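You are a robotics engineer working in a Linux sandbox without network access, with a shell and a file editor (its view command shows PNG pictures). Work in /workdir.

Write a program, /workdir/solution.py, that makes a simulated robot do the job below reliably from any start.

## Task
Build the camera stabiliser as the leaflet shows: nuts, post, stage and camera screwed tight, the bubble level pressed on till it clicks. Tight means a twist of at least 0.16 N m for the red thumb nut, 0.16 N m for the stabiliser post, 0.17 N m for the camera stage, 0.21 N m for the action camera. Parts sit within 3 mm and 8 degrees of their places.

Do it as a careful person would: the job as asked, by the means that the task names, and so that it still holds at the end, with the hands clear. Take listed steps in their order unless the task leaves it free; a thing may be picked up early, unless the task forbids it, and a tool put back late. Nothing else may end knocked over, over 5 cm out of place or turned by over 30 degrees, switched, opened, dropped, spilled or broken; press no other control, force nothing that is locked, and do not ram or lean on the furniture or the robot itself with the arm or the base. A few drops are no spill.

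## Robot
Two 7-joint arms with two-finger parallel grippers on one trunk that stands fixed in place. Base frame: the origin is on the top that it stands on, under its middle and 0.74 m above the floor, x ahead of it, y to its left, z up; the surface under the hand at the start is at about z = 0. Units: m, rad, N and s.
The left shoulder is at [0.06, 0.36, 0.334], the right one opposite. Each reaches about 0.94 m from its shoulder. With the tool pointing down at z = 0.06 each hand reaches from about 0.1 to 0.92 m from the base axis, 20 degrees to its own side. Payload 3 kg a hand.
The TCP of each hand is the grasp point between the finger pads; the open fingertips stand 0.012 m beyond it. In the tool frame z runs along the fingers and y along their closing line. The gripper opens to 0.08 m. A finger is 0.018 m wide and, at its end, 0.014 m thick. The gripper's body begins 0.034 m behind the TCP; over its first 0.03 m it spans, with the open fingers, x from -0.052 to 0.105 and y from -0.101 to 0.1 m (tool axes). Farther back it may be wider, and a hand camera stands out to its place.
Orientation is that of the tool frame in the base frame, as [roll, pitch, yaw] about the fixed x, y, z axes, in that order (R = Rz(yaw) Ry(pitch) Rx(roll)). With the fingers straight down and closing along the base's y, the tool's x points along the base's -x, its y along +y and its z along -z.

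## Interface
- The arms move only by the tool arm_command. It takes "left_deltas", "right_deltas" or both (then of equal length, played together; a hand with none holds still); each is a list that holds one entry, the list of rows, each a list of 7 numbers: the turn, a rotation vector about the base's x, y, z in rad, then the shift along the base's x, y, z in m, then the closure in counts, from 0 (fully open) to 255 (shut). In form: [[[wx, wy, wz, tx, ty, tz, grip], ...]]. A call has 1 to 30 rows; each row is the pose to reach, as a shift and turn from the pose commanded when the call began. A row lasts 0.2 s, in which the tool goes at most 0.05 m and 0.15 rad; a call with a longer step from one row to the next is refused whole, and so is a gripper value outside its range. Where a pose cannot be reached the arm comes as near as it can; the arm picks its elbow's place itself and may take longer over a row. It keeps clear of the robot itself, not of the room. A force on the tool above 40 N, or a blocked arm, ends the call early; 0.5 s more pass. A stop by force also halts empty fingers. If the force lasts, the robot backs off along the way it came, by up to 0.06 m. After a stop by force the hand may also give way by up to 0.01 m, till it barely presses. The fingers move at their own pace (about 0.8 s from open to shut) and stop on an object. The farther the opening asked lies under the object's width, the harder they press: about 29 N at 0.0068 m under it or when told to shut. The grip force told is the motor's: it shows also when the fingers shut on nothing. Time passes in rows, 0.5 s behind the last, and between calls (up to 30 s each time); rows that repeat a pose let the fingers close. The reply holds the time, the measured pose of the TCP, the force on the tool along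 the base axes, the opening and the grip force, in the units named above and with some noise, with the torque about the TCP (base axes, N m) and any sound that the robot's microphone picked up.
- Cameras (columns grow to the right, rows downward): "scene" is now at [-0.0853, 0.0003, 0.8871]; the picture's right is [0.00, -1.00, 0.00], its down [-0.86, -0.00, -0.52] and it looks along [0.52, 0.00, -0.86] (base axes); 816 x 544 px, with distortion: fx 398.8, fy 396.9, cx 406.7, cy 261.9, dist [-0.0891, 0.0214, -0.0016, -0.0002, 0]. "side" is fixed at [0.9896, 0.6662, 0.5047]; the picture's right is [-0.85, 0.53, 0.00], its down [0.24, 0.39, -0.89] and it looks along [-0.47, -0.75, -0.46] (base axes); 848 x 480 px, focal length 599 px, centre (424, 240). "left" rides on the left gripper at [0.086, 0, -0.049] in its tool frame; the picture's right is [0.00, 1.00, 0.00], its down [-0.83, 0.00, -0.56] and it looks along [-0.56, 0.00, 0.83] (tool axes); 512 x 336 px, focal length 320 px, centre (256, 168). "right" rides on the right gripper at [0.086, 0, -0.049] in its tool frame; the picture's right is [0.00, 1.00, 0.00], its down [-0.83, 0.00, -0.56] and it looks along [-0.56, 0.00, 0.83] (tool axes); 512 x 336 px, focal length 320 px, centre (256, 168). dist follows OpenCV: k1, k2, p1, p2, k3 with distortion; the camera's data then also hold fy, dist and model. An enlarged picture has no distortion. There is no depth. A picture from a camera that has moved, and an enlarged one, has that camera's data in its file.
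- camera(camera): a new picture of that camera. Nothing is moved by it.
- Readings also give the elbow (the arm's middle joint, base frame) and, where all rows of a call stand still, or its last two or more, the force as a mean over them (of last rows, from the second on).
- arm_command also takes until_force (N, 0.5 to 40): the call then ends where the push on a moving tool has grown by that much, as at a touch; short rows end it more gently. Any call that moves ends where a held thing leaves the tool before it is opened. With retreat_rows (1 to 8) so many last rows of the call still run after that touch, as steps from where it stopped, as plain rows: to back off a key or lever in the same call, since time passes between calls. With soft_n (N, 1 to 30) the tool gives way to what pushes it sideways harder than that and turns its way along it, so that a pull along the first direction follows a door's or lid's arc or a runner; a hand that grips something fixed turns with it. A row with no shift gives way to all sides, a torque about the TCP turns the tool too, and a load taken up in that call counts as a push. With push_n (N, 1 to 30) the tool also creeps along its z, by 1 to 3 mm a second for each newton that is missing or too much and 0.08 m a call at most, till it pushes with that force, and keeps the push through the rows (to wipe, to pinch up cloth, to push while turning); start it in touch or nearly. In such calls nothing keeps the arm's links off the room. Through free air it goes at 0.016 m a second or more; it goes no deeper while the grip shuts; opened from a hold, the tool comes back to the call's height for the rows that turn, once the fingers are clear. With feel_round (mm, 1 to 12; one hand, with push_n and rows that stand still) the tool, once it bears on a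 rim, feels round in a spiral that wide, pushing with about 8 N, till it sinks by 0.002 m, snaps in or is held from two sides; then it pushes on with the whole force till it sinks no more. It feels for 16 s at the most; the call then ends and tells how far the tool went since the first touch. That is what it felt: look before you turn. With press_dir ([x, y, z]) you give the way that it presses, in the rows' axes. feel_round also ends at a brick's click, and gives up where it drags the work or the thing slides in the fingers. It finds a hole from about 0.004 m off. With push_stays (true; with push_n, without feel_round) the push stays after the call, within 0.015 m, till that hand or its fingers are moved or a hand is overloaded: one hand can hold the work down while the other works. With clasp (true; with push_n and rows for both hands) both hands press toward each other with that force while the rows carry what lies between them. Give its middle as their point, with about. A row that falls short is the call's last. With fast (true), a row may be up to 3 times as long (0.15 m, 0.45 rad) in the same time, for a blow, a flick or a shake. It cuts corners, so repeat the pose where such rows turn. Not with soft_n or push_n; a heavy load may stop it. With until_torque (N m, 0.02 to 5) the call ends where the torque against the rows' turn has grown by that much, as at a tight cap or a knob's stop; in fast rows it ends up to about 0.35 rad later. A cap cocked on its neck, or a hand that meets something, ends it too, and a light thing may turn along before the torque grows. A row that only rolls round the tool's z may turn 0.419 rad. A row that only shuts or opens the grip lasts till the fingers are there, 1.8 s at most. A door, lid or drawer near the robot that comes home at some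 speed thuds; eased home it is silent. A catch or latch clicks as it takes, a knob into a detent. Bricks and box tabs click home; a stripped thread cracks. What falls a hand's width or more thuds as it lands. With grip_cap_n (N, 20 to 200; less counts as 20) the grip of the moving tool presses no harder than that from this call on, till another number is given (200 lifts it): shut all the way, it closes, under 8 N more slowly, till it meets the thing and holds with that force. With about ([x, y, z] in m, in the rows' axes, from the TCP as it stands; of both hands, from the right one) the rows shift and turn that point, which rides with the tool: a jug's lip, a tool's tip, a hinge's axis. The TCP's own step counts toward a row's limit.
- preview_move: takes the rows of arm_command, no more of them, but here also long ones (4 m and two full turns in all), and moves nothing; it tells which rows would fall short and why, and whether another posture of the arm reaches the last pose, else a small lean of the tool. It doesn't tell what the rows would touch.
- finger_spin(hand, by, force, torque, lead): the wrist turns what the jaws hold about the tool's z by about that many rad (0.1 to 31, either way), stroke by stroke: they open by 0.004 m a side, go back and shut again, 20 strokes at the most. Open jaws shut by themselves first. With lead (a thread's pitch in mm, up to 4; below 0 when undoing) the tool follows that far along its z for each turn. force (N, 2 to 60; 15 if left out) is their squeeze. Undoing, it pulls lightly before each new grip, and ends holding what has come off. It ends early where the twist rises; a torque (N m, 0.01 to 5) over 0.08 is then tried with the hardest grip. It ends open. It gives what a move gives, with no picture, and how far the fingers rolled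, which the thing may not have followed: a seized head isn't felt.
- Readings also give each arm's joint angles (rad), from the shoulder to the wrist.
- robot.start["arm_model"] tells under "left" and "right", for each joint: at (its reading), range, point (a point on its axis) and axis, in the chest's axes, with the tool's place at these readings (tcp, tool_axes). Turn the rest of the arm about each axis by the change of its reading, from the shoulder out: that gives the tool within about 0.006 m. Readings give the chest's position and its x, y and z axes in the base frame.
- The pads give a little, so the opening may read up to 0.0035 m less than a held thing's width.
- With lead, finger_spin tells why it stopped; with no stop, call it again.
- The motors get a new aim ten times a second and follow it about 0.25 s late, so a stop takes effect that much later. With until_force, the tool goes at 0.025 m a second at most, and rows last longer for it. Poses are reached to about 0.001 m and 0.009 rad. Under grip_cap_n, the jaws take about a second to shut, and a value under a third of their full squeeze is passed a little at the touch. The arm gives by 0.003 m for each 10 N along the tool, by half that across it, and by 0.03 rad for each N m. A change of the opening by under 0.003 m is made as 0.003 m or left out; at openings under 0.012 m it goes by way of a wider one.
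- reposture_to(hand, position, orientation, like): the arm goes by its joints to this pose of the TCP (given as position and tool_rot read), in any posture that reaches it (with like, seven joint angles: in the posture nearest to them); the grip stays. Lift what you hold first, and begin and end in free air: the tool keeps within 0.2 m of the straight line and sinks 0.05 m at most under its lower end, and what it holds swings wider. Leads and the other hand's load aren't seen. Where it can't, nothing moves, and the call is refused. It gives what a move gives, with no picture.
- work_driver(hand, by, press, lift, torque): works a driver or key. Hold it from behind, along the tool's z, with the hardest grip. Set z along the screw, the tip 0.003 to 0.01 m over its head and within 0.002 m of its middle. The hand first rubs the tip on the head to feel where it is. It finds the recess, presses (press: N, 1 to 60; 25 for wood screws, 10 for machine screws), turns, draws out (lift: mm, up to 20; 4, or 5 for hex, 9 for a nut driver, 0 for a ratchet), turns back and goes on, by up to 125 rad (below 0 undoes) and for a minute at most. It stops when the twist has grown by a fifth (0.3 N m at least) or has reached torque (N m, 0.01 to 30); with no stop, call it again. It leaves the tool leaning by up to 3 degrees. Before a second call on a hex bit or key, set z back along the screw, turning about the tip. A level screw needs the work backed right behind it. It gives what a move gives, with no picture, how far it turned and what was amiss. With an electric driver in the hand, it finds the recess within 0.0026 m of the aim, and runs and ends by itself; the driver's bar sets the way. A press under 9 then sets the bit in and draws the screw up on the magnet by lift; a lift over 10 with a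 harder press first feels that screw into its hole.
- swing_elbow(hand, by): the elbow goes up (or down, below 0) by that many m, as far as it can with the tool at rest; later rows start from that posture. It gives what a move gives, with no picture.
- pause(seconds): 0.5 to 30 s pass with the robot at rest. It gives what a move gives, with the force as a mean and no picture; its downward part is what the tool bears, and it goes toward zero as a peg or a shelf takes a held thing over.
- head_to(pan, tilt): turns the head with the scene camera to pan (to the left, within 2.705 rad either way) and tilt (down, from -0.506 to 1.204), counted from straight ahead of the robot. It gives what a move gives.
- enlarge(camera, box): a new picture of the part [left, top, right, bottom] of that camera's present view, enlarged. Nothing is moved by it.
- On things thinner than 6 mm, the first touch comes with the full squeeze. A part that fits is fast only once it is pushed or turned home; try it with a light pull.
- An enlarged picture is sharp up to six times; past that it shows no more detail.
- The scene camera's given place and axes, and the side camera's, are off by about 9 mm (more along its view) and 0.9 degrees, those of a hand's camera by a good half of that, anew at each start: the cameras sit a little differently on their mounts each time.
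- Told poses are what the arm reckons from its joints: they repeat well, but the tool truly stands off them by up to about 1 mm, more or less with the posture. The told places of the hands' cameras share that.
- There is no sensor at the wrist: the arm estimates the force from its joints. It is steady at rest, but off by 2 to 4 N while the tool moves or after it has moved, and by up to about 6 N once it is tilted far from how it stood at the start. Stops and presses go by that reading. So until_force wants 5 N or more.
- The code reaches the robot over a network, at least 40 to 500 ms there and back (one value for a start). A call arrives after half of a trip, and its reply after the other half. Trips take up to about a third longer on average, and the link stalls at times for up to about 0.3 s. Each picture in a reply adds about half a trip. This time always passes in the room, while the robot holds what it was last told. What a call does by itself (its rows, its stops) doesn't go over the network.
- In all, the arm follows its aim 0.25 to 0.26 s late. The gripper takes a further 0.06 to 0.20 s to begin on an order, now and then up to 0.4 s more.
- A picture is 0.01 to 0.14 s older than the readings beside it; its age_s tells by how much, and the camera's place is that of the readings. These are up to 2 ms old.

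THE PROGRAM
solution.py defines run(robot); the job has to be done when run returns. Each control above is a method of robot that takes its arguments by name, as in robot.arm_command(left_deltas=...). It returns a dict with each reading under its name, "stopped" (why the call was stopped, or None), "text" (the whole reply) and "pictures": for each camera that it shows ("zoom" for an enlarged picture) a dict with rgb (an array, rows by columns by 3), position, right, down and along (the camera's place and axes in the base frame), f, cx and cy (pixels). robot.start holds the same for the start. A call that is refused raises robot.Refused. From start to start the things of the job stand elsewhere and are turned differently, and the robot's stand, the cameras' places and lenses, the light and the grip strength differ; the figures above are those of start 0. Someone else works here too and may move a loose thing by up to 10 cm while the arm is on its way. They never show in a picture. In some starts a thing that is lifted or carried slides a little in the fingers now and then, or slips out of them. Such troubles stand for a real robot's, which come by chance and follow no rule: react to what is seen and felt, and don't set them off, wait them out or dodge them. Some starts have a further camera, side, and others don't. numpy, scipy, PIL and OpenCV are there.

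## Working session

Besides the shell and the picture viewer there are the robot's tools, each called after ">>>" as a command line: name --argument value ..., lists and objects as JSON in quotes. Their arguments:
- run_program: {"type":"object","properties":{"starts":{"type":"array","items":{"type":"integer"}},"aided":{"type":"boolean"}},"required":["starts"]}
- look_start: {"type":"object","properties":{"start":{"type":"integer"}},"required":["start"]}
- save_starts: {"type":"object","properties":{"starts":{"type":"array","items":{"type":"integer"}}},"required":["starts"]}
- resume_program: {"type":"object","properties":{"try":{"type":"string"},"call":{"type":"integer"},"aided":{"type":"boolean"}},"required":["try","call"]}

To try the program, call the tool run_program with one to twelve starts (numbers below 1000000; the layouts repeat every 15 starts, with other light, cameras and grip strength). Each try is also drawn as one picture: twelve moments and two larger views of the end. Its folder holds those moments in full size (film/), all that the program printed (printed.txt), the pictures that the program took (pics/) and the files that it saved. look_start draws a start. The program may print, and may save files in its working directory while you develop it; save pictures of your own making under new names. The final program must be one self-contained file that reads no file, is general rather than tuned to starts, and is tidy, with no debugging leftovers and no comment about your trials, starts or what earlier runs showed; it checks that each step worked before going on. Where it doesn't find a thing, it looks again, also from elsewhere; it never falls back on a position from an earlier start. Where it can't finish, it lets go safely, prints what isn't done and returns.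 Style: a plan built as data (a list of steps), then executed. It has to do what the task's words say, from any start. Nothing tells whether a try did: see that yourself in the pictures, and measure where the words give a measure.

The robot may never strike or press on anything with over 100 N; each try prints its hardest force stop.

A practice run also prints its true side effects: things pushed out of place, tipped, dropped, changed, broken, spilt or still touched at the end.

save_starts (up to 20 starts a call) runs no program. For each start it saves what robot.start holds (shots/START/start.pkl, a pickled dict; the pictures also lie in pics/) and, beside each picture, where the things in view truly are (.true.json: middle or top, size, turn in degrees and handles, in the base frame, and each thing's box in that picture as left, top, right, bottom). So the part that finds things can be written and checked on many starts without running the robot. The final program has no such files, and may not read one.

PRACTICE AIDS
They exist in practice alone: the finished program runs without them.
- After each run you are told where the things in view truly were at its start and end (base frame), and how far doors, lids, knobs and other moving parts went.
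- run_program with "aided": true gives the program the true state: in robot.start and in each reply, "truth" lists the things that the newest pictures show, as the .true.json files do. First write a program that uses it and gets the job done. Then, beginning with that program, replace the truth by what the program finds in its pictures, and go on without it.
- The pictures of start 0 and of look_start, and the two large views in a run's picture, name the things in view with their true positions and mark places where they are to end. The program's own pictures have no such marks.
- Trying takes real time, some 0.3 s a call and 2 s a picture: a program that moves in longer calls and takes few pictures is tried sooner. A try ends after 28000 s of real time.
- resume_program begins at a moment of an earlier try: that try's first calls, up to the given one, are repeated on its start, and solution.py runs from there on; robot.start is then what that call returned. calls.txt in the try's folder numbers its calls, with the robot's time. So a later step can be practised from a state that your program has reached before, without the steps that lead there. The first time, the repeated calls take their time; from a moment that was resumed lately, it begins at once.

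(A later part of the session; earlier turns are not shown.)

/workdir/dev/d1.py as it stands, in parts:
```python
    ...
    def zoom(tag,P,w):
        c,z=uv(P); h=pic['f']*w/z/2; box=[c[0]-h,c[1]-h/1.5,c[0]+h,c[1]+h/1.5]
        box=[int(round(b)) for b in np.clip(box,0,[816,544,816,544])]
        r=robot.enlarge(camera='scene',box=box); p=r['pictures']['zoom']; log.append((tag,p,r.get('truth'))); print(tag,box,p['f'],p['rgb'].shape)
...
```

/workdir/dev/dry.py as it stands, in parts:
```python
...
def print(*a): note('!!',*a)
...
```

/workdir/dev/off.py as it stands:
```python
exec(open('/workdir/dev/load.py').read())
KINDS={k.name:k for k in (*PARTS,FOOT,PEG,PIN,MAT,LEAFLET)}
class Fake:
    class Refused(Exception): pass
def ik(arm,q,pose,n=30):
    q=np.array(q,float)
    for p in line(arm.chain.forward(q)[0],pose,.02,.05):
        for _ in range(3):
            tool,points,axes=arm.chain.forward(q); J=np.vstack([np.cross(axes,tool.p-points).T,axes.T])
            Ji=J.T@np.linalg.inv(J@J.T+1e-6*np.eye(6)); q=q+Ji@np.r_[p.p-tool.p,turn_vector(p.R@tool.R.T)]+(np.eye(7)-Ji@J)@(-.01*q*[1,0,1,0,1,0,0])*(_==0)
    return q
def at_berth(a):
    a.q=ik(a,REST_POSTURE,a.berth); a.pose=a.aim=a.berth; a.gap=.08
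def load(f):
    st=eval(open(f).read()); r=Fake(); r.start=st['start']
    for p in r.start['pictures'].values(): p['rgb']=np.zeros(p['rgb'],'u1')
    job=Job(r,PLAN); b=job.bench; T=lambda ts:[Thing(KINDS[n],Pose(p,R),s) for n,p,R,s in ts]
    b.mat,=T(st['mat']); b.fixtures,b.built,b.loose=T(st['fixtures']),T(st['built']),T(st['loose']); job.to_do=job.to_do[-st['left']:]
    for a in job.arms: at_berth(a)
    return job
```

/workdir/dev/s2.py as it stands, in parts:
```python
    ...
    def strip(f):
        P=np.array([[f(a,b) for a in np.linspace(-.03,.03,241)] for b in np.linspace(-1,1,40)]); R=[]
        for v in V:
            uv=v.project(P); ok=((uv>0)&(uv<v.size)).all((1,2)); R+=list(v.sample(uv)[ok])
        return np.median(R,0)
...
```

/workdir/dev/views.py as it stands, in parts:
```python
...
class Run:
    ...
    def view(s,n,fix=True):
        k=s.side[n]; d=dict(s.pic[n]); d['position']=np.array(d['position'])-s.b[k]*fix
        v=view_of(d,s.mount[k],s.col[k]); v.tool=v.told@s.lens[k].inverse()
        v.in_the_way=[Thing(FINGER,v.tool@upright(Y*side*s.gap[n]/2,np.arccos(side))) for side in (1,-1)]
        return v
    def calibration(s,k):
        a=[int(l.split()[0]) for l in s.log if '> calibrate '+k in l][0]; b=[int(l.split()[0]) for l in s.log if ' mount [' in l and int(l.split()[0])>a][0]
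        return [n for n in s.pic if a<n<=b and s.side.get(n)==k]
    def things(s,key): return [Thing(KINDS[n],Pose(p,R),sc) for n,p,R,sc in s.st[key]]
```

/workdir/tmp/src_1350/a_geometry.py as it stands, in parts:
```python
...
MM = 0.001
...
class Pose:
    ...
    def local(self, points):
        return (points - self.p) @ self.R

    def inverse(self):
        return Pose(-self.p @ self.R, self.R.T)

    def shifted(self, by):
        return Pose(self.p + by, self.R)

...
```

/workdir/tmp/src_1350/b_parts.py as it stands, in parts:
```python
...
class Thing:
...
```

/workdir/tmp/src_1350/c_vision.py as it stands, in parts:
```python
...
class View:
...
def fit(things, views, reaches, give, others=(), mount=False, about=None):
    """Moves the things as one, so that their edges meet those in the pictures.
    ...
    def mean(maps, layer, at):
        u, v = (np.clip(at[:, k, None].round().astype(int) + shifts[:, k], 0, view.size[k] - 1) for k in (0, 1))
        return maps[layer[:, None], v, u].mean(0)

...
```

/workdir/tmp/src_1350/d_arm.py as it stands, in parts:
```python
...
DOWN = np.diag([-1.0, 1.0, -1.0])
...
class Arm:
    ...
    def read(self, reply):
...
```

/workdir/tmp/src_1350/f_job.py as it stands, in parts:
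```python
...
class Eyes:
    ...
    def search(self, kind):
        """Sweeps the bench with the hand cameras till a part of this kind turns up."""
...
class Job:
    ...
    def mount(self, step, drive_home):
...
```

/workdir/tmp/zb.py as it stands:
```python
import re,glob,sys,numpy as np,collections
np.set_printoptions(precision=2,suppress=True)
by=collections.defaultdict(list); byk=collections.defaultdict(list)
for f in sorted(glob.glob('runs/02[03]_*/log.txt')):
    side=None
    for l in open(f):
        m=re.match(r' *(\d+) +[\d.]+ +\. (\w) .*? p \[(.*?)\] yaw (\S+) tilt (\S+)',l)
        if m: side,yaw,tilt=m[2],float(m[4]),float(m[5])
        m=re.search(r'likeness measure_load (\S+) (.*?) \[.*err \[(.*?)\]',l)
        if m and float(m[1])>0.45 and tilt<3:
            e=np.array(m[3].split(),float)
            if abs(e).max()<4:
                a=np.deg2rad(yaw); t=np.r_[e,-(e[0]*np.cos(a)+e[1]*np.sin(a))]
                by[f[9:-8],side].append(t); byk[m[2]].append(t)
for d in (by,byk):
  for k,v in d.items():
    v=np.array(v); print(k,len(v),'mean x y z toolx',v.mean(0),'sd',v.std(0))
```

```bash
cd /workdir; cat > tmp/ld.py <<'E'
import re,glob,sys,numpy as np,collections
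np.set_printoptions(precision=1,suppress=True,linewidth=200)
by=collections.defaultdict(list); byk=collections.defaultdict(list)
for f in sorted(glob.glob(sys.argv[1])):
    g=None
    for l in open(f):
        m=re.search(r'> grip (\w+) (.*?) *$',l)
        if m: side,kind=m[1],m[2]
        m=re.search(r' grasp .* load \[(.*?)\] yaw (\S+) tilt (\S+)',l)
        if m: g=np.array(m[1].split(),float); gt=float(m[3])
        m=re.search(r' tip .* load \[(.*?)\] yaw (\S+) tilt (\S+)',l)
        if m and g is not None:
            d=np.r_[np.array(m[1].split(),float)-g,float(m[3])-gt]; g=None
            if gt>170: by[f[9:-8],side].append((kind,d)); byk[kind].append(d)
for k,v in by.items():
    print(k[0][5:],k[1][0],' '.join('%s(%.1f,%.1f,%.1f)'%(n.split()[0][:2]+n.split()[-1][:2],*d[:3]) for n,d in v))
for k,v in byk.items(): v=np.array(v); print(k,len(v),np.median(v,0),np.median(abs(v-np.median(v,0)),0)*1.5)
E
python tmp/ld.py 'runs/024_*/log.txt' | cut -c1-260; grep -h " mount " runs/024_*/log.txt | cut -c15-80
```

```text
45 r laco(0.9,0.2,-1.0) laco(0.7,0.1,-1.2) laco(0.4,0.1,-1.1) smco(0.8,0.2,-1.0) smco(0.3,0.2,-1.0) renu(1.6,0.1,-1.1) renu(0.9,0.1,-1.3) stpo(0.6,0.9,-0.6)
45 l laco(2.0,0.3,-1.8) beri(1.7,0.3,-2.3) giha(0.3,-0.1,-2.4) toco(1.8,0.2,-2.0) cast(0.3,0.2,-1.4) acca(1.0,0.3,-1.1) bule(1.9,0.2,-2.3) bule(1.5,0.2,-1.5)
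46 r laco(1.0,0.2,-1.9) laco(0.3,0.1,-1.4) laco(0.9,0.1,-1.7) laco(0.7,0.2,-1.4) smco(0.7,0.1,-1.4) renu(2.1,0.1,-2.0) renu(1.2,0.2,-1.7) renu(1.2,0.2,-1.4) renu(1.9,0.2,-1.9) renu(1.5,0.3,-1.8) renu(1.5,0.3,-1.7) renu(0.8,0.3,-1.2)
46 l smco(0.6,-0.1,-1.6)
47 r laco(1.7,0.3,-1.8) laco(2.0,0.3,-1.9) laco(1.5,0.3,-2.2) laco(1.7,0.5,-2.1) smco(1.1,0.3,-1.4) renu(2.5,0.4,-2.5) renu(1.7,0.3,-2.1) renu(1.4,0.4,-1.7) renu(1.9,0.3,-1.7) renu(2.3,0.3,-2.5) renu(1.4,0.4,-1.8) renu(2.5,0.3,-2.1) renu(2.5,0.3,-2.3)
47 l smco(0.9,0.5,-1.5)
48 r laco(0.1,0.2,-0.5) laco(0.8,0.1,-0.4) laco(-0.3,0.1,-0.7) laco(0.3,0.1,-0.6) smco(0.1,0.1,-0.4) smco(0.1,0.1,-0.7) renu(1.1,0.2,-0.6) renu(0.8,0.1,-0.3)
48 l stpo(0.9,0.4,-0.7) beri(0.1,0.6,-1.3) toco(0.6,0.5,-1.2) cast(0.2,0.3,-1.2) acca(1.5,0.0,-1.0) bule(1.8,0.5,-1.4)
49 l laco(1.7,-0.1,-1.8) laco(1.3,-0.1,-1.8)
49 r laco(0.4,0.1,-1.3) laco(0.9,0.2,-1.3) smco(0.7,0.2,-1.1) smco(0.8,0.1,-1.1) renu(1.6,0.2,-1.4)
50 r laco(0.2,-0.0,-0.7) laco(0.3,-0.0,-0.5) laco(0.0,-0.0,-1.0) laco(0.6,0.0,-0.3) smco(-0.2,-0.1,-0.4) smco(-0.1,-0.0,-0.4) renu(0.8,0.0,-0.3) renu(0.6,0.0,-0.5)
50 l stpo(0.1,-0.3,-0.6) beri(0.8,-0.2,-1.4) toco(1.3,-0.3,-1.3) cast(0.6,-0.4,-1.1) acca(0.9,-0.3,-0.6) bule(1.1,-0.2,-1.4)
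51 r laco(0.5,-0.2,-1.4) laco(0.7,-0.2,-1.2) laco(0.8,-0.3,-1.3) laco(0.3,-0.2,-1.0) smco(0.4,-0.2,-1.3) smco(0.3,-0.3,-1.3) renu(0.9,-0.2,-1.3) renu(0.5,-0.2,-1.8) acca(0.7,-0.7,-1.0)
51 l stpo(1.2,0.2,-0.6) beri(0.8,-0.1,-1.4) toco(1.0,-0.2,-1.2) cast(-0.7,-0.2,-1.2) bule(1.1,-0.2,-0.5)
52 r laco(0.3,-0.1,-1.4) laco(0.7,-0.1,-1.2) laco(1.0,-0.1,-1.7) laco(1.0,0.0,-1.3) smco(0.2,-0.0,-1.2) smco(0.4,-0.2,-1.0) renu(0.8,0.3,-0.8) renu(0.4,0.0,-0.9)
52 l stpo(0.2,-0.2,-1.1) beri(0.2,-0.3,-1.5) toco(0.6,-0.4,-1.1) cast(0.4,-0.2,-1.1) acca(0.5,-0.5,-1.1) bule(1.8,-0.1,-2.5)
53 r laco(0.8,-0.0,-0.7) laco(0.6,0.0,-0.7) laco(0.6,0.0,-0.6) smco(0.6,0.1,-0.8) smco(0.6,0.0,-0.9) renu(1.0,0.1,-0.3) renu(0.8,0.0,-0.7)
53 l laco(0.6,-0.1,-1.2) stpo(1.1,0.2,-1.5) beri(0.7,-0.2,-1.0) toco(0.9,-0.2,-1.2) cast(1.0,-0.2,-1.0) acca(1.1,-0.1,-0.5) bule(1.8,-0.1,-1.9)
54 r laco(0.7,0.2,-1.6) laco(1.4,0.2,-1.5) laco(1.2,0.1,-1.3) laco(1.0,0.2,-1.6) smco(1.2,0.2,-1.8) smco(0.7,0.2,-1.8) renu(1.2,0.1,-1.6) renu(1.9,0.1,-1.9) renu(0.8,0.1,-1.6) renu(1.2,0.1,-1.4) renu(0.8,0.1,-1.2) renu(1.2,0.1,-1.3) renu(0.8,0.1,-1.2) renu(0.7
55 r laco(0.6,0.0,-0.6) laco(0.2,-0.0,-0.6) laco(0.6,-0.0,-0.8) laco(0.4,-0.1,-0.8) smco(0.2,-0.1,-0.6) smco(0.2,-0.1,-0.6) renu(0.4,-0.0,-0.7) renu(0.8,-0.1,-0.6)
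55 l stpo(1.1,-0.2,-1.4) beri(0.7,0.5,-1.2) toco(0.7,0.5,-1.3) cast(1.0,0.1,-2.0)
56 r laco(0.5,0.6,-1.4) laco(0.9,0.5,-1.3) laco(-0.1,0.6,-1.6) laco(1.5,0.6,-1.5) smco(-0.1,0.6,-1.4) smco(0.0,0.5,-1.3) renu(1.6,0.8,-2.0) renu(0.7,0.5,-1.6) renu(2.5,0.5,-2.3) renu(2.3,0.6,-1.9) renu(1.7,0.4,-1.9) renu(2.2,0.5,-2.1) renu(0.6,0.6,-1.9) renu(2
large counterweight 48 [ 0.7  0.1 -1.3 -0.2] [0.5 0.2 0.5 0.2]
small counterweight 24 [ 0.4  0.1 -1.1 -0.2] [0.4 0.2 0.5 0.2]
red thumb nut 46 [ 1.2  0.2 -1.6 -0.2] [0.6 0.2 0.6 0.2]
stabiliser post 7 [ 0.9  0.2 -0.7 -0.1] [0.4 0.6 0.1 0.2]
bearing ring 7 [ 0.7 -0.1 -1.4 -0.2] [0.1 0.3 0.2 0.2]
gimbal handle 1 [ 0.3 -0.1 -2.4 -2. ] [0. 0. 0. 0.]
top collar 7 [ 0.9 -0.2 -1.2 -0.3] [0.4 0.3 0.1 0.3]
camera stage 7 [ 0.4 -0.2 -1.2 -0.4] [0.3 0.3 0.1 0.3]
action camera 6 [ 1.  -0.2 -1.  -0.7] [0.3 0.4 0.2 0.3]
bubble level 7 [ 1.8 -0.1 -1.5 -0.5] [0.2 0.2 0.6 0.4]
 mount [-1.8 -0.2 -7.8] [-0.  -0.1 -0.1] [102.3  91.6  79.5]
 mount [ 2.9 -3.9 -5.8] [-0.2  0.1  0.3] [116.   99.3  84.7]
 mount [-0.9  3.   7.3] [ 0.4 -0.6 -0.6] [104.6  93.2  75.9]
 mount [-3.7 -0.8  1.6] [ 0.6  0.2 -0.4] [111.1 101.2  83.3]
 mount [ 3.3 -3.2  0. ] [-0.6  0.1 -0.5] [134.3 107.6  81.1]
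 mount [  3.4  -2.6 -14.9] [ 0.1  0.4 -0. ] [118.2  94.   72.5]
 mount [-4.  -1.4 -4.6] [-0.3 -0.1 -0.5] [152.1 131.7  97.3]
 mount [ 0.4 -3.  -4.8] [ 0.3 -0.3 -0. ] [143.7 121.3  87.4]
 mount [-5.6 -1.6 -9.8] [ 0.3  0.4 -0.2] [100.4  96.7  87.7]
 mount [ 5.1  2.4 -0.3] [-0.1 -0.3  0.5] [100.3  94.7  83.2]
 mount [4.4 2.9 5.5] [-0.1  0.1 -0.6] [110.2  97.4  79.1]
 mount [-0.1 -4.4 -8.2] [-0.2  0.1  0.3] [128.8 108.   82.9]
 mount [ 3.9 -3.3  5.2] [-0.4  0.   0.1] [147.5 131.1 108.9]
 mount [-0.3  2.3  0.9] [-0.5  0.5  0.3] [116.1 103.3  85. ]
 mount [ 4.   3.1 -1.1] [-0.3 -0.  -0.4] [140.  125.  101.6]
 mount [-4.4 -1.4  9.2] [-0.2 -0.1  0.2] [133.9 120.6  97.3]
 mount [ 2.3  3.8 -6.1] [-0.4  0.4 -0.1] [154.6 131.3 100.8]
 mount [ 1.1 -3.1  8.8] [-0.2 -0.3 -0.2] [135.  118.4  92.8]
 mount [ 0.6 -1.6 -4.7] [ 0.3  0.2 -0.2] [130.4 104.6  81.3]
 mount [-2.3  3.  -6.4] [-0.7  0.1  0.3] [133.1 117.1 108.8]
 mount [  4.7  -4.9 -13.7] [ 0.3  0.  -0.4] [113.2 109.9  92.5]
 mount [-5.2  2.3 10.8] [-0.1 -0.1  0.1] [120.2 109.2  88.8]
 mount [-1.  -4.1 -1. ] [ 1.  -0.1  0. ] [92.9 80.  65.3]
 mount [-2.2  1.8  2.5] [ 0.1 -0.  -0. ] [108.6  99.3  83.9]
```

```bash
cd /workdir; sed -i "s#runs/02\[03\]_\*#runs/024_*#" tmp/zb.py; python tmp/zb.py | cut -c1-130; echo; sed -e 's/likeness measure_load/likeness grip/' -e 's/>0.45/>0.55/' tmp/zb.py > tmp/zb2.py; python tmp/zb2.py | cut -c1-130; python tmp/ld.py 'runs/02[03]_*/log.txt' | grep -o "[a-z]*([^)]*)" | python -c "
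import sys,re
for l in sys.stdin:
    v=[float(x) for x in re.search(r'\((.*)\)',l)[1].split(',')]
    if v[2]>1 or abs(v[0])>3 or v[2]<-4: print(l.strip(),end=' ')"
```

```text
('start45', 'r') 8 mean x y z toolx [-0.36  0.36  1.07  0.91] sd [0.75 0.37 0.39 0.29]
('start45', 'l') 17 mean x y z toolx [-1.08  0.12  2.01  1.4 ] sd [0.4  1.06 0.51 0.6 ]
('start46', 'r') 49 mean x y z toolx [0.06 0.12 2.13 1.02] sd [0.94 0.72 0.56 0.51]
('start46', 'l') 1 mean x y z toolx [ 1.1  -0.2   1.3   0.91] sd [0. 0. 0. 0.]
('start47', 'r') 77 mean x y z toolx [-0.58 -0.3   2.23  1.25] sd [0.88 1.08 0.43 0.67]
('start47', 'l') 1 mean x y z toolx [-0.9  -0.5   1.6   0.76] sd [0. 0. 0. 0.]
('start48', 'r') 8 mean x y z toolx [-0.96  0.43  0.56  1.48] sd [0.94 0.69 0.33 0.27]
('start48', 'l') 8 mean x y z toolx [-0.6   0.36  1.36  0.69] sd [0.69 0.75 0.5  0.34]
('start49', 'l') 3 mean x y z toolx [-1.77 -0.53  1.83  1.93] sd [0.45 0.57 0.33 0.32]
('start49', 'r') 8 mean x y z toolx [-0.74  0.59  1.29  0.9 ] sd [0.21 0.53 0.33 0.29]
('start50', 'r') 10 mean x y z toolx [-0.56  0.    0.43  1.01] sd [0.89 0.39 0.24 0.37]
('start50', 'l') 6 mean x y z toolx [-0.57 -0.28  1.42  1.09] sd [0.91 0.43 0.36 0.4 ]
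('start51', 'r') 12 mean x y z toolx [-0.27  0.18  1.18  0.57] sd [0.43 0.53 0.34 0.38]
('start51', 'l') 5 mean x y z toolx [-0.22 -0.48  0.72 -0.06] sd [0.1  0.37 0.32 0.39]
('start52', 'r') 9 mean x y z toolx [ 0.04 -0.2   1.27  0.41] sd [0.55 0.21 0.33 0.11]
('start52', 'l') 9 mean x y z toolx [-0.66 -0.62  1.17  0.87] sd [0.4  0.72 0.56 0.77]
('start53', 'r') 9 mean x y z toolx [-1.29  0.4   0.56  1.44] sd [1.09 0.32 0.22 0.93]
('start53', 'l') 11 mean x y z toolx [-0.91 -0.58  1.28  1.29] sd [0.59 0.93 0.55 0.59]
('start54', 'r') 62 mean x y z toolx [-0.18  0.33  1.86  0.88] sd [0.72 0.67 0.39 0.41]
('start55', 'r') 8 mean x y z toolx [-0.14  0.12  0.7   0.67] sd [0.62 0.48 0.19 0.4 ]
('start55', 'l') 8 mean x y z toolx [ 0.2  -0.04  1.51  0.49] sd [0.56 0.74 0.47 0.47]
('start56', 'r') 70 mean x y z toolx [-0.13  0.47  1.75  1.29] sd [1.12 0.88 0.43 0.51]
large counterweight 67 mean x y z toolx [-0.81  0.17  1.38  0.97] sd [0.66 0.58 0.58 0.61]
small counterweight 29 mean x y z toolx [-0.68  0.19  1.1   0.84] sd [0.7  0.43 0.48 0.54]
red thumb nut 241 mean x y z toolx [-0.14  0.14  1.94  1.16] sd [0.98 0.96 0.59 0.56]
bubble level 16 mean x y z toolx [-0.92 -0.22  1.82  1.39] sd [0.79 1.23 0.67 0.78]
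stabiliser post 9 mean x y z toolx [-0.43 -0.59  0.77  0.9 ] sd [0.49 0.8  0.34 0.66]
bearing ring 8 mean x y z toolx [-0.71 -0.14  1.4   0.63] sd [0.42 0.52 0.26 0.59]
gimbal handle 2 mean x y z toolx [-1.    0.05  2.25  0.63] sd [0.1  0.05 0.05 0.03]
top collar 11 mean x y z toolx [-0.49  0.21  1.48  0.8 ] sd [0.77 0.67 0.52 0.54]
camera stage 8 mean x y z toolx [-0.3  -0.5   1.61  0.55] sd [0.46 0.52 0.55 0.47]
action camera 8 mean x y z toolx [-0.59 -0.09  0.85  0.75] sd [0.75 0.27 0.23 0.54]

('start45', 'r') 4 mean x y z toolx [-0.32  0.1  -0.05 -0.02] sd [0.27 0.14 0.21 0.2 ]
('start45', 'l') 12 mean x y z toolx [-1.36  0.02  1.31  1.31] sd [1.2  0.4  1.27 1.26]
('start46', 'r') 8 mean x y z toolx [ 0.11 -0.31  0.04 -0.67] sd [0.36 0.6  0.17 0.25]
('start46', 'l') 1 mean x y z toolx [ 0.5 -0.2 -0.4  0.5] sd [0. 0. 0. 0.]
('start47', 'r') 9 mean x y z toolx [-0.61  0.16  0.04 -0.45] sd [0.32 0.53 0.16 0.31]
('start47', 'l') 2 mean x y z toolx [-0.05 -0.4  -0.4  -0.2 ] sd [0.05 0.2  0.   0.4 ]
('start48', 'r') 7 mean x y z toolx [-0.36  0.06 -0.07  0.69] sd [0.28 0.71 0.24 0.4 ]
('start48', 'l') 7 mean x y z toolx [ 0.01  1.21 -0.13  0.22] sd [0.51 0.44 0.3  1.05]
('start49', 'r') 26 mean x y z toolx [-0.45  0.12  0.22 -0.07] sd [0.27 0.36 0.15 0.37]
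('start50', 'r') 8 mean x y z toolx [-0.14 -0.26 -0.08  0.52] sd [0.3  0.42 0.25 0.23]
('start50', 'l') 9 mean x y z toolx [ 0.27  0.18 -0.38  0.21] sd [0.19 0.48 0.5  0.48]
('start51', 'r') 8 mean x y z toolx [ 0.3   0.39 -0.1  -0.16] sd [0.19 0.25 0.26 0.4 ]
('start51', 'l') 5 mean x y z toolx [-0.36 -0.62  0.06 -0.57] sd [0.34 0.19 0.24 0.52]
('start52', 'r') 6 mean x y z toolx [ 0.02 -0.07  0.07 -0.2 ] sd [0.23 0.43 0.21 0.36]
('start52', 'l') 7 mean x y z toolx [-0.41 -0.07  0.19  0.37] sd [0.44 0.4  0.87 0.5 ]
('start53', 'r') 6 mean x y z toolx [-0.58  0.7  -0.1   0.62] sd [0.16 0.37 0.28 0.33]
('start53', 'l') 9 mean x y z toolx [-0.28 -0.11  0.11  0.27] sd [0.27 0.48 0.52 0.37]
('start54', 'r') 10 mean x y z toolx [ 0.02  0.17  0.06 -0.18] sd [0.34 0.52 0.16 0.52]
('start55', 'r') 8 mean x y z toolx [ 0.16  0.26 -0.07  0.53] sd [0.11 0.57 0.23 0.31]
('start55', 'l') 4 mean x y z toolx [1.33 0.23 0.05 0.05] sd [0.22 0.18 0.27 0.26]
('start56', 'r') 10 mean x y z toolx [ 0.    0.44 -0.02 -0.04] sd [0.41 0.33 0.19 0.54]
large counterweight 22 mean x y z toolx [-0.13  0.05  0.1   0.25] sd [0.38 0.55 0.07 0.51]
small counterweight 21 mean x y z toolx [-0.08  0.18 -0.43  0.32] sd [0.35 0.54 0.05 0.47]
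red thumb nut 69 mean x y z toolx [-0.24  0.14  0.14 -0.16] sd [0.42 0.5  0.09 0.49]
bubble level 13 mean x y z toolx [-0.07  0.14  0.12  0.05] sd [0.58 0.63 0.54 0.57]
bearing ring 9 mean x y z toolx [ 0.1  -0.03  0.09 -0.07] sd [0.51 0.77 0.03 0.79]
top collar 15 mean x y z toolx [-1.07  0.1   0.95  1.16] sd [1.31 0.46 1.46 1.24]
stabiliser post 4 mean x y z toolx [-0.05 -0.1  -0.5   0.2 ] sd [0.34 0.41 0.   0.38]
camera stage 6 mean x y z toolx [0.27 0.38 0.27 0.47] sd [0.69 0.63 0.05 0.43]
action camera 7 mean x y z toolx [-0.07  0.23 -0.37  0.09] sd [0.4  0.69 0.36 0.54]
smco(0.0,-0.4,4.5) renu(-4.6,-1.2,4.2) renu(-0.4,0.1,1.6) renu(0.4,-0.4,1.5) acca(0.7,0.5,1.9) 
```

```bash
cd /workdir; cat dev/views.py dev/load.py dev/bias.py | cut -c1-260; ls runs/024_start47/pics | head -8; sed -n 1,12p runs/024_start47/calls.txt | cut -c1-200
```

```text
exec(open('/workdir/dev/off.py').read())
import re
LENS=np.array([.086,0,-.049])
class Run:
    def __init__(s,run):
        s.run=run='/workdir/runs/'+run; s.st=eval(open(run+'/state02.txt').read()); st=s.st['start']; s.b={}; s.lens={}
        for k in ('left','right'):
            P=Pose(st[k+'_position'],Rotation.from_euler('xyz',st[k+'_tool_rot']).as_matrix()); c=camera_pose(st['pictures'][k])
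            s.b[k[0]]=c.p-P(LENS); s.lens[k[0]]=Pose(LENS,P.R.T@c.R)
        enl=[int(l.split()[0]) for l in open(run+'/calls.txt') if 'enlarge' in l]
        s.pic=dict(zip(enl,[d for d in pics(run) if 'zoom' in d['file']])); s.log=open(run+'/log.txt').read().split('\n')
        s.side={}; s.gap={}
        for l in s.log:
            m=re.match(r' *(\d+) +[\d.]+ +\. (\w) .* gap (\S+)',l)
            if m: s.side[int(m[1])+1]=m[2]; s.gap[int(m[1])+1]=float(m[3])*MM
        s.mount={k:Pose(*c[0]) for k,c in zip('rl',s.st['cams'])}; s.col={k:c[1] for k,c in zip('rl',s.st['cams'])}
    def view(s,n,fix=True):
        k=s.side[n]; d=dict(s.pic[n]); d['position']=np.array(d['position'])-s.b[k]*fix
        v=view_of(d,s.mount[k],s.col[k]); v.tool=v.told@s.lens[k].inverse()
        v.in_the_way=[Thing(FINGER,v.tool@upright(Y*side*s.gap[n]/2,np.arccos(side))) for side in (1,-1)]
        return v
    def calibration(s,k):
        a=[int(l.split()[0]) for l in s.log if '> calibrate '+k in l][0]; b=[int(l.split()[0]) for l in s.log if ' mount [' in l and int(l.split()[0])>a][0]
        return [n for n in s.pic if a<n<=b and s.side.get(n)==k]
    def things(s,key): return [Thing(KINDS[n],Pose(p,R),sc) for n,p,R,sc in s.st[key]]
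import glob,os,pickle,sys,time
os.environ['OMP_NUM_THREADS']=os.environ['OPENBLAS_NUM_THREADS']='1'
exec(compile(''.join(open(f).read() for f in sorted(glob.glob('/workdir/src/[a-z]_*.py'))),'/workdir/tmp/all.py','exec'))
open('/workdir/tmp/all.py','w').write(''.join(open(f).read() for f in sorted(glob.glob('/workdir/src/[a-z]_*.py'))))
np.set_printoptions(precision=3,suppress=True,linewidth=200); cv2.setNumThreads(1)
def draw(view,things,scale=1,label=True,others=()):
    im=cv2.resize(view.rgb[...,::-1].clip(0,255).astype('u1'),None,fx=scale,fy=scale,interpolation=cv2.INTER_CUBIC)
    for t in things:
        P,T=t.outline(view.eye,max(2.5*view.scale(t.centre)/scale,.5*MM)); P=P[view.in_sight(P,[o for o in (*things,*others) if o is not t])]
        for u in (view.project(P)+.5)*scale-.5: cv2.circle(im,(int(round(u[0])),int(round(u[1]))),0,(255,0,255),-1)
        u=view.project(t.centre)*scale
        if label and abs(u).max()<1e4: cv2.putText(im,'%s %.2f'%(t.kind.name[:5],t.score),(int(u[0])+15,int(u[1])-12),0,.4,(255,255,0),1)
    return im
def tile(ims,cols):
    ims=list(ims); h=max(i.shape[0] for i in ims); w=max(i.shape[1] for i in ims)
    ims=[np.pad(i,((0,h-i.shape[0]),(0,w-i.shape[1]),(0,0))) for i in ims]
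    while len(ims)%cols: ims.append(np.zeros_like(ims[0]))
    return np.vstack([np.hstack(ims[i:i+cols]) for i in range(0,len(ims),cols)])
import json
def pics(run):
    out=[]
    for f in sorted(glob.glob(run+'/pics/*.json'),key=lambda f:int(os.path.basename(f).split('_')[0])):
        d=json.load(open(f))
        if 'position' in d: d['file']=f[:-5]+'.png'; out.append(d)
    return out
def view_of(d,mount=Pose(),col=MAT_COLOUR*255):
    return View({**d,'rgb':cv2.imread(d['file'])[...,::-1]},mount,np.array(col))
import re,sys,numpy as np
np.set_printoptions(precision=1,suppress=True)
V=lambda s:np.array(s.split(),float)
for d in sys.argv[1:]:
    print(d); pr=None; out={}
    for l in open(d+'/log.txt'):
        m=re.search(r'> grip (\w+) (.*)',l)
        if m: side,name=m[1][0],m[2].split()[0:2]
        if ' mount [' in l: print('  ',l[13:70].strip())
        m=re.search(r'grasp .* load \[(.*?)\]',l)
        if m: pr=V(m[1])
        m=re.search(r' tip .* load \[(.*?)\]',l)
        if m and pr is not None: out.setdefault((side,' '.join(name)),[]).append(V(m[1])-pr); pr=None
    for k,v in out.items(): print('  ',*k,*v[:5])
000_left.json
000_left.png
000_right.json
000_right.png
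000_scene.json
000_scene.png
000_side.json
000_side.png
1 1.4 s arm_command
2 3.1 s reposture_to
3 4.2 s arm_command
4 6.2 s reposture_to
5 7.3 s head_to
6 7.3 s camera
7 7.4 s enlarge
8 8.0 s enlarge
9 8.1 s enlarge
10 33.7 s arm_command
11 33.8 s enlarge
12 37.1 s arm_command
```

```bash
cd /workdir; cat > tmp/eb.py <<'E'
exec(open('/workdir/dev/views.py').read())
np.set_printoptions(precision=1,suppress=True,linewidth=200)
def tones(v,mode):
    v.tones={'sqrt':lambda r:np.sqrt(r*255+400),'lin':lambda r:r*0.9,'g22':lambda r:(r/255)**2.2*300}[mode](v.rgb).astype('f4'); return v
for name,side in [a.split(':') for a in sys.argv[1:]]:
    R=Run('024_start'+name); k=side[0]
    cases=[]; g=None; kind=None
    for l in R.log:
        m=re.search(r'> grip (\w+) (.*?) *$',l)
        if m: sd,kind=m[1],m[2]
        m=re.search(r' grasp .* load \[(.*?)\] yaw (\S+) tilt (\S+)',l)
        if m: g=np.array(m[1].split(),float)*MM; gt=float(m[3]); gy=float(m[2])
        m=re.match(r' *(\d+) .*likeness measure_load',l)
        if m and g is not None:
            if sd==side and gt>178.5 and KINDS[kind].round and len(cases)<8: cases.append((int(m[1]),KINDS[kind],g))
            g=None
    for mode in ('sqrt','lin','g22'):
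        views=[tones(R.view(n,False),mode) for n in R.calibration(side)]
        foot=R.things('built')[0]; others=[*R.things('fixtures'),*R.things('loose')]
        for reaches in ((3,2),(2,1.5,1,1)): mount=fit([foot],views,reaches,(3,3,.3,0,0,1),others,mount=True)
        out=[]
        for n,kind,g in cases:
            v=tones(R.view(n,False),mode); v.pose=v.told@mount
            v.tool=v.told.shifted(0)@R.lens[k].inverse()
            part=Thing(kind,v.tool@Pose(g,DOWN)); fit([part],[v],(5,3,2,1.5,1),(2,2,2,4,4,0),about=v.tool.p)
            out.append((v.tool.local(part.pose.p)-g)/MM)
        print(name,side,mode,'mount',mount.p/MM,'foot z %.1f'%(foot.pose.p[2]/MM),'mean',np.mean(out,0),'z',np.array(out)[:,2],flush=True)
E
python tmp/eb.py 47:right 45:left 48:right 54:right > tmp/o1.txt 2>&1 & python tmp/eb.py 56:right 50:right 46:right 55:left > tmp/o2.txt 2>&1; wait; cat tmp/o1.txt tmp/o2.txt
```

```text
Traceback (most recent call last):
  File "/workdir/tmp/eb.py", line 20, in <module>
    for reaches in ((3,2),(2,1.5,1,1)): mount=fit([foot],views,reaches,(3,3,.3,0,0,1),others,mount=True)
                                              ~~~^^^^^^^^^^^^^^^^^^^^^^^^^^^^^^^^^^^^^^^^^^^^^^^^^^^^^^^
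  File "/workdir/tmp/all.py", line 532, in fit
    error, moved = views[0].told.inverse() @ views[0].pose, np.zeros(len(give))
                   ~~~~~^^^
IndexError: list index out of range
Traceback (most recent call last):
  File "/workdir/tmp/eb.py", line 20, in <module>
    for reaches in ((3,2),(2,1.5,1,1)): mount=fit([foot],views,reaches,(3,3,.3,0,0,1),others,mount=True)
                                              ~~~^^^^^^^^^^^^^^^^^^^^^^^^^^^^^^^^^^^^^^^^^^^^^^^^^^^^^^^
  File "/workdir/tmp/all.py", line 532, in fit
    error, moved = views[0].told.inverse() @ views[0].pose, np.zeros(len(give))
                   ~~~~~^^^
IndexError: list index out of range
```

```bash
cd /workdir; grep -n -E "calibrate|mount \[" runs/024_start47/log.txt | head; sed -n 20,32p runs/024_start47/log.txt | cut -c1-140; grep -c enlarge runs/024_start47/calls.txt; ls runs/024_start47/pics | grep -c "zoom.png"; ls runs/024_start47/pics | tail -4
```

```text
28:    9    7.3  > calibrate left
37:   25   53.4   mount [ 3.3 -3.2  0. ] [-0.6  0.1 -0.5] [134.3 107.6  81.1]
59:   27   60.6  > calibrate right
68:   43   82.4   mount [  3.4  -2.6 -14.9] [ 0.1  0.4 -0. ] [118.2  94.   72.5]
    9    7.3   bubble level [385.3  18.9  12. ] yaw -0.3 tilt 0.0 s0.57 | err [-16.7   6.9   0.2] true yaw 0.0 tilt 0
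    9    7.3   top collar [603.3  38.   12. ] yaw -0.7 tilt 0.0 s0.56 | err [-16.7   7.   -0.5] true yaw 68.0 tilt 0
    9    7.3   large counterweight [572.7 -48.1  12. ] yaw -0.4 tilt 0.0 s0.53 | err [-17.3   6.9   0. ] true yaw -90.0 tilt 0
    9    7.3   large counterweight [ 454.  -218.3   12. ] yaw 0.2 tilt 0.0 s0.51 | err [-18.    6.7   0. ] true yaw 42.0 tilt 0
    9    7.3   large counterweight [ 547.9 -408.     0. ] yaw -1.3 tilt 0.0 s0.43 | err [-19.1   8.    0. ] true yaw -33.0 tilt 0
    9    7.3   large counterweight [ 383.3 -347.3    9.8] yaw 0.4 tilt 27.7 s0.51 | err [-18.8   6.4  -0.8] true yaw -125.0 tilt 26
    9    7.3  cpu first_survey 22
    9    7.3  === STEP 1 tune the hand cameras wall 78
    9    7.3  > calibrate left
   10   33.7   . l  n16 g0 p [413.3   6.6 213.6] yaw -0.3 tilt 0.2 F [-1.2, 0.5, -1.3] T [-0.17, -0.08, 0.15] gap 80.0 gf 0 el 0.65 q [ 0.2 
   12   37.1   . l  n8 g0 p [480.9  34.7 155.4] yaw 54.8 tilt 0.4 F [-0.7, -1.2, 0.3] T [-0.18, -0.01, 0.33] gap 80.0 gf 0 el 0.62 q  
   14   39.6   . l  n8 g0 p [502.8 -71.1 105.8] yaw -0.2 tilt 0.3 F [-0.2, 1.4, -2.4] T [-0.29, -0.07, 0.23] gap 80.0 gf 0 el 0.56 q  
   16   42.2   . l  n9 g0 p [512.5  65.6 112. ] yaw -10.2 tilt 12.1 F [-0.8, 1.0, 1.0] T [-0.05, 0.0, 0.26] gap 80.0 gf 0 el 0.58 q [ 0.   0
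175
175
895_zoom.json
895_zoom.png
897_zoom.json
897_zoom.png
```

```bash
cd /workdir; sed -i 's/R.calibration(side)/R.calibration(k)/; s/R.view(n,False)/R.view(n)/g' tmp/eb.py; python tmp/eb.py 47:right 45:left 48:right 54:right > tmp/o1.txt 2>&1 & python tmp/eb.py 56:right 50:right 46:right 55:left > tmp/o2.txt 2>&1; wait; cat tmp/o1.txt tmp/o2.txt
```

```text
47 right sqrt mount [  3.5  -2.9 -14.5] foot z 12.6 mean [ 1.6  0.4 -1.4] z [-1.2 -1.3 -1.7 -1.5 -1.  -1.5 -1.7 -1.3]
47 right lin mount [  3.5  -2.7 -14.1] foot z 12.7 mean [ 1.4  0.4 -1.2] z [-0.9 -1.  -1.4 -1.2 -0.8 -1.4 -1.6 -1.3]
47 right g22 mount [  3.2  -2.7 -13.2] foot z 12.7 mean [ 1.1  0.1 -0.6] z [-0.2 -0.2 -0.7 -0.4 -0.2 -0.8 -1.2 -0.8]
45 left sqrt mount [-1.8 -0.2 -7.8] foot z 11.9 mean [ 1.2  0.3 -1.6] z [-1.6 -1.9 -1.8 -1.6 -1.3 -1.6 -1.5]
45 left lin mount [-1.8 -0.1 -7.2] foot z 12.0 mean [ 1.   0.3 -1.2] z [-1.1 -1.6 -1.4 -1.2 -0.9 -1.4 -1.2]
45 left g22 mount [-1.8 -0.5 -5.4] foot z 12.1 mean [ 0.7  0.2 -0.1] z [ 0.4 -0.5 -0.1  0.1  0.3 -0.4 -0.1]
48 right sqrt mount [ 0.3 -2.7 -5.1] foot z 11.7 mean [ 0.3  0.1 -0.9] z [-0.9 -0.7 -1.  -0.9 -0.7 -1.  -1.  -0.6]
48 right lin mount [ 0.4 -2.6 -4.6] foot z 11.9 mean [ 0.1  0.2 -0.6] z [-0.5 -0.3 -0.8 -0.6 -0.5 -0.7 -0.9 -0.5]
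48 right g22 mount [ 0.3 -2.4 -3.6] foot z 12.1 mean [-0.4  0.1  0. ] z [ 0.2  0.5 -0.1  0.   0.  -0.  -0.4 -0.1]
54 right sqrt mount [-2.1  1.9 -6.2] foot z 12.1 mean [ 1.5  0.1 -0.9] z [-1.  -0.8 -0.6 -0.9 -0.9 -1.2 -0.8 -0.8]
54 right lin mount [-2.2  2.6 -5.7] foot z 12.3 mean [ 1.   0.2 -0.8] z [-0.8 -0.5 -0.4 -0.7 -0.8 -1.1 -0.8 -0.9]
54 right g22 mount [-2.4  2.8 -4.9] foot z 12.6 mean [ 0.6  0.1 -0.3] z [-0.2  0.1  0.1 -0.2 -0.3 -0.7 -0.6 -0.7]
56 right sqrt mount [-2.2  1.8  2.5] foot z 11.9 mean [ 0.5  0.5 -1.4] z [-1.3 -1.3 -1.6 -1.3 -1.3 -1.3 -1.7 -1.6]
56 right lin mount [-2.1  1.9  3. ] foot z 11.9 mean [ 0.4  0.6 -1. ] z [-0.8 -0.9 -1.  -0.9 -1.  -0.9 -1.4 -1.3]
56 right g22 mount [-2.1  1.8  4. ] foot z 12.0 mean [ 0.1  0.6 -0.2] z [ 0.1 -0.  -0.1 -0.  -0.1 -0.2 -0.7 -0.8]
50 right sqrt mount [-0.1 -4.2 -8.5] foot z 11.6 mean [ 0.3 -0.  -0.8] z [-1.  -0.7 -1.2 -0.5 -0.6 -0.6 -0.6 -0.8]
50 right lin mount [ 0.  -4.2 -7.8] foot z 11.7 mean [ 0.1  0.1 -0.3] z [-0.4 -0.2 -0.7 -0.  -0.2 -0.3 -0.4 -0.5]
50 right g22 mount [-0.  -3.8 -7. ] foot z 11.9 mean [-0.3  0.   0.1] z [ 0.2  0.3 -0.   0.5  0.1  0.1 -0.1 -0.3]
46 right sqrt mount [-3.7 -0.9  1.7] foot z 12.4 mean [ 0.9  0.2 -1.3] z [-1.5 -1.2 -1.5 -1.2 -1.2 -1.2 -1.2 -1. ]
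46 right lin mount [-3.7 -1.   2.1] foot z 12.6 mean [ 0.8  0.2 -1. ] z [-1.1 -0.9 -1.1 -0.9 -1.  -0.9 -1.  -0.7]
46 right g22 mount [-3.6 -1.   3.2] foot z 12.5 mean [ 0.4  0.2 -0. ] z [-0.1 -0.  -0.1 -0.  -0.1  0.2 -0.3  0.3]
55 left sqrt mount [  4.7  -4.9 -13.6] foot z 12.0 mean [ 0.9  0.3 -1.2] z [-1.8 -0.9 -1.1 -1.2 -1.3]
55 left lin mount [  4.6  -5.  -12.9] foot z 12.2 mean [ 0.7  0.3 -0.8] z [-1.4 -0.6 -0.7 -0.8 -0.7]
55 left g22 mount [  4.2  -4.9 -11.7] foot z 12.3 mean [ 0.5  0.1 -0.3] z [-0.8 -0.3 -0.2 -0.  -0.2]
```

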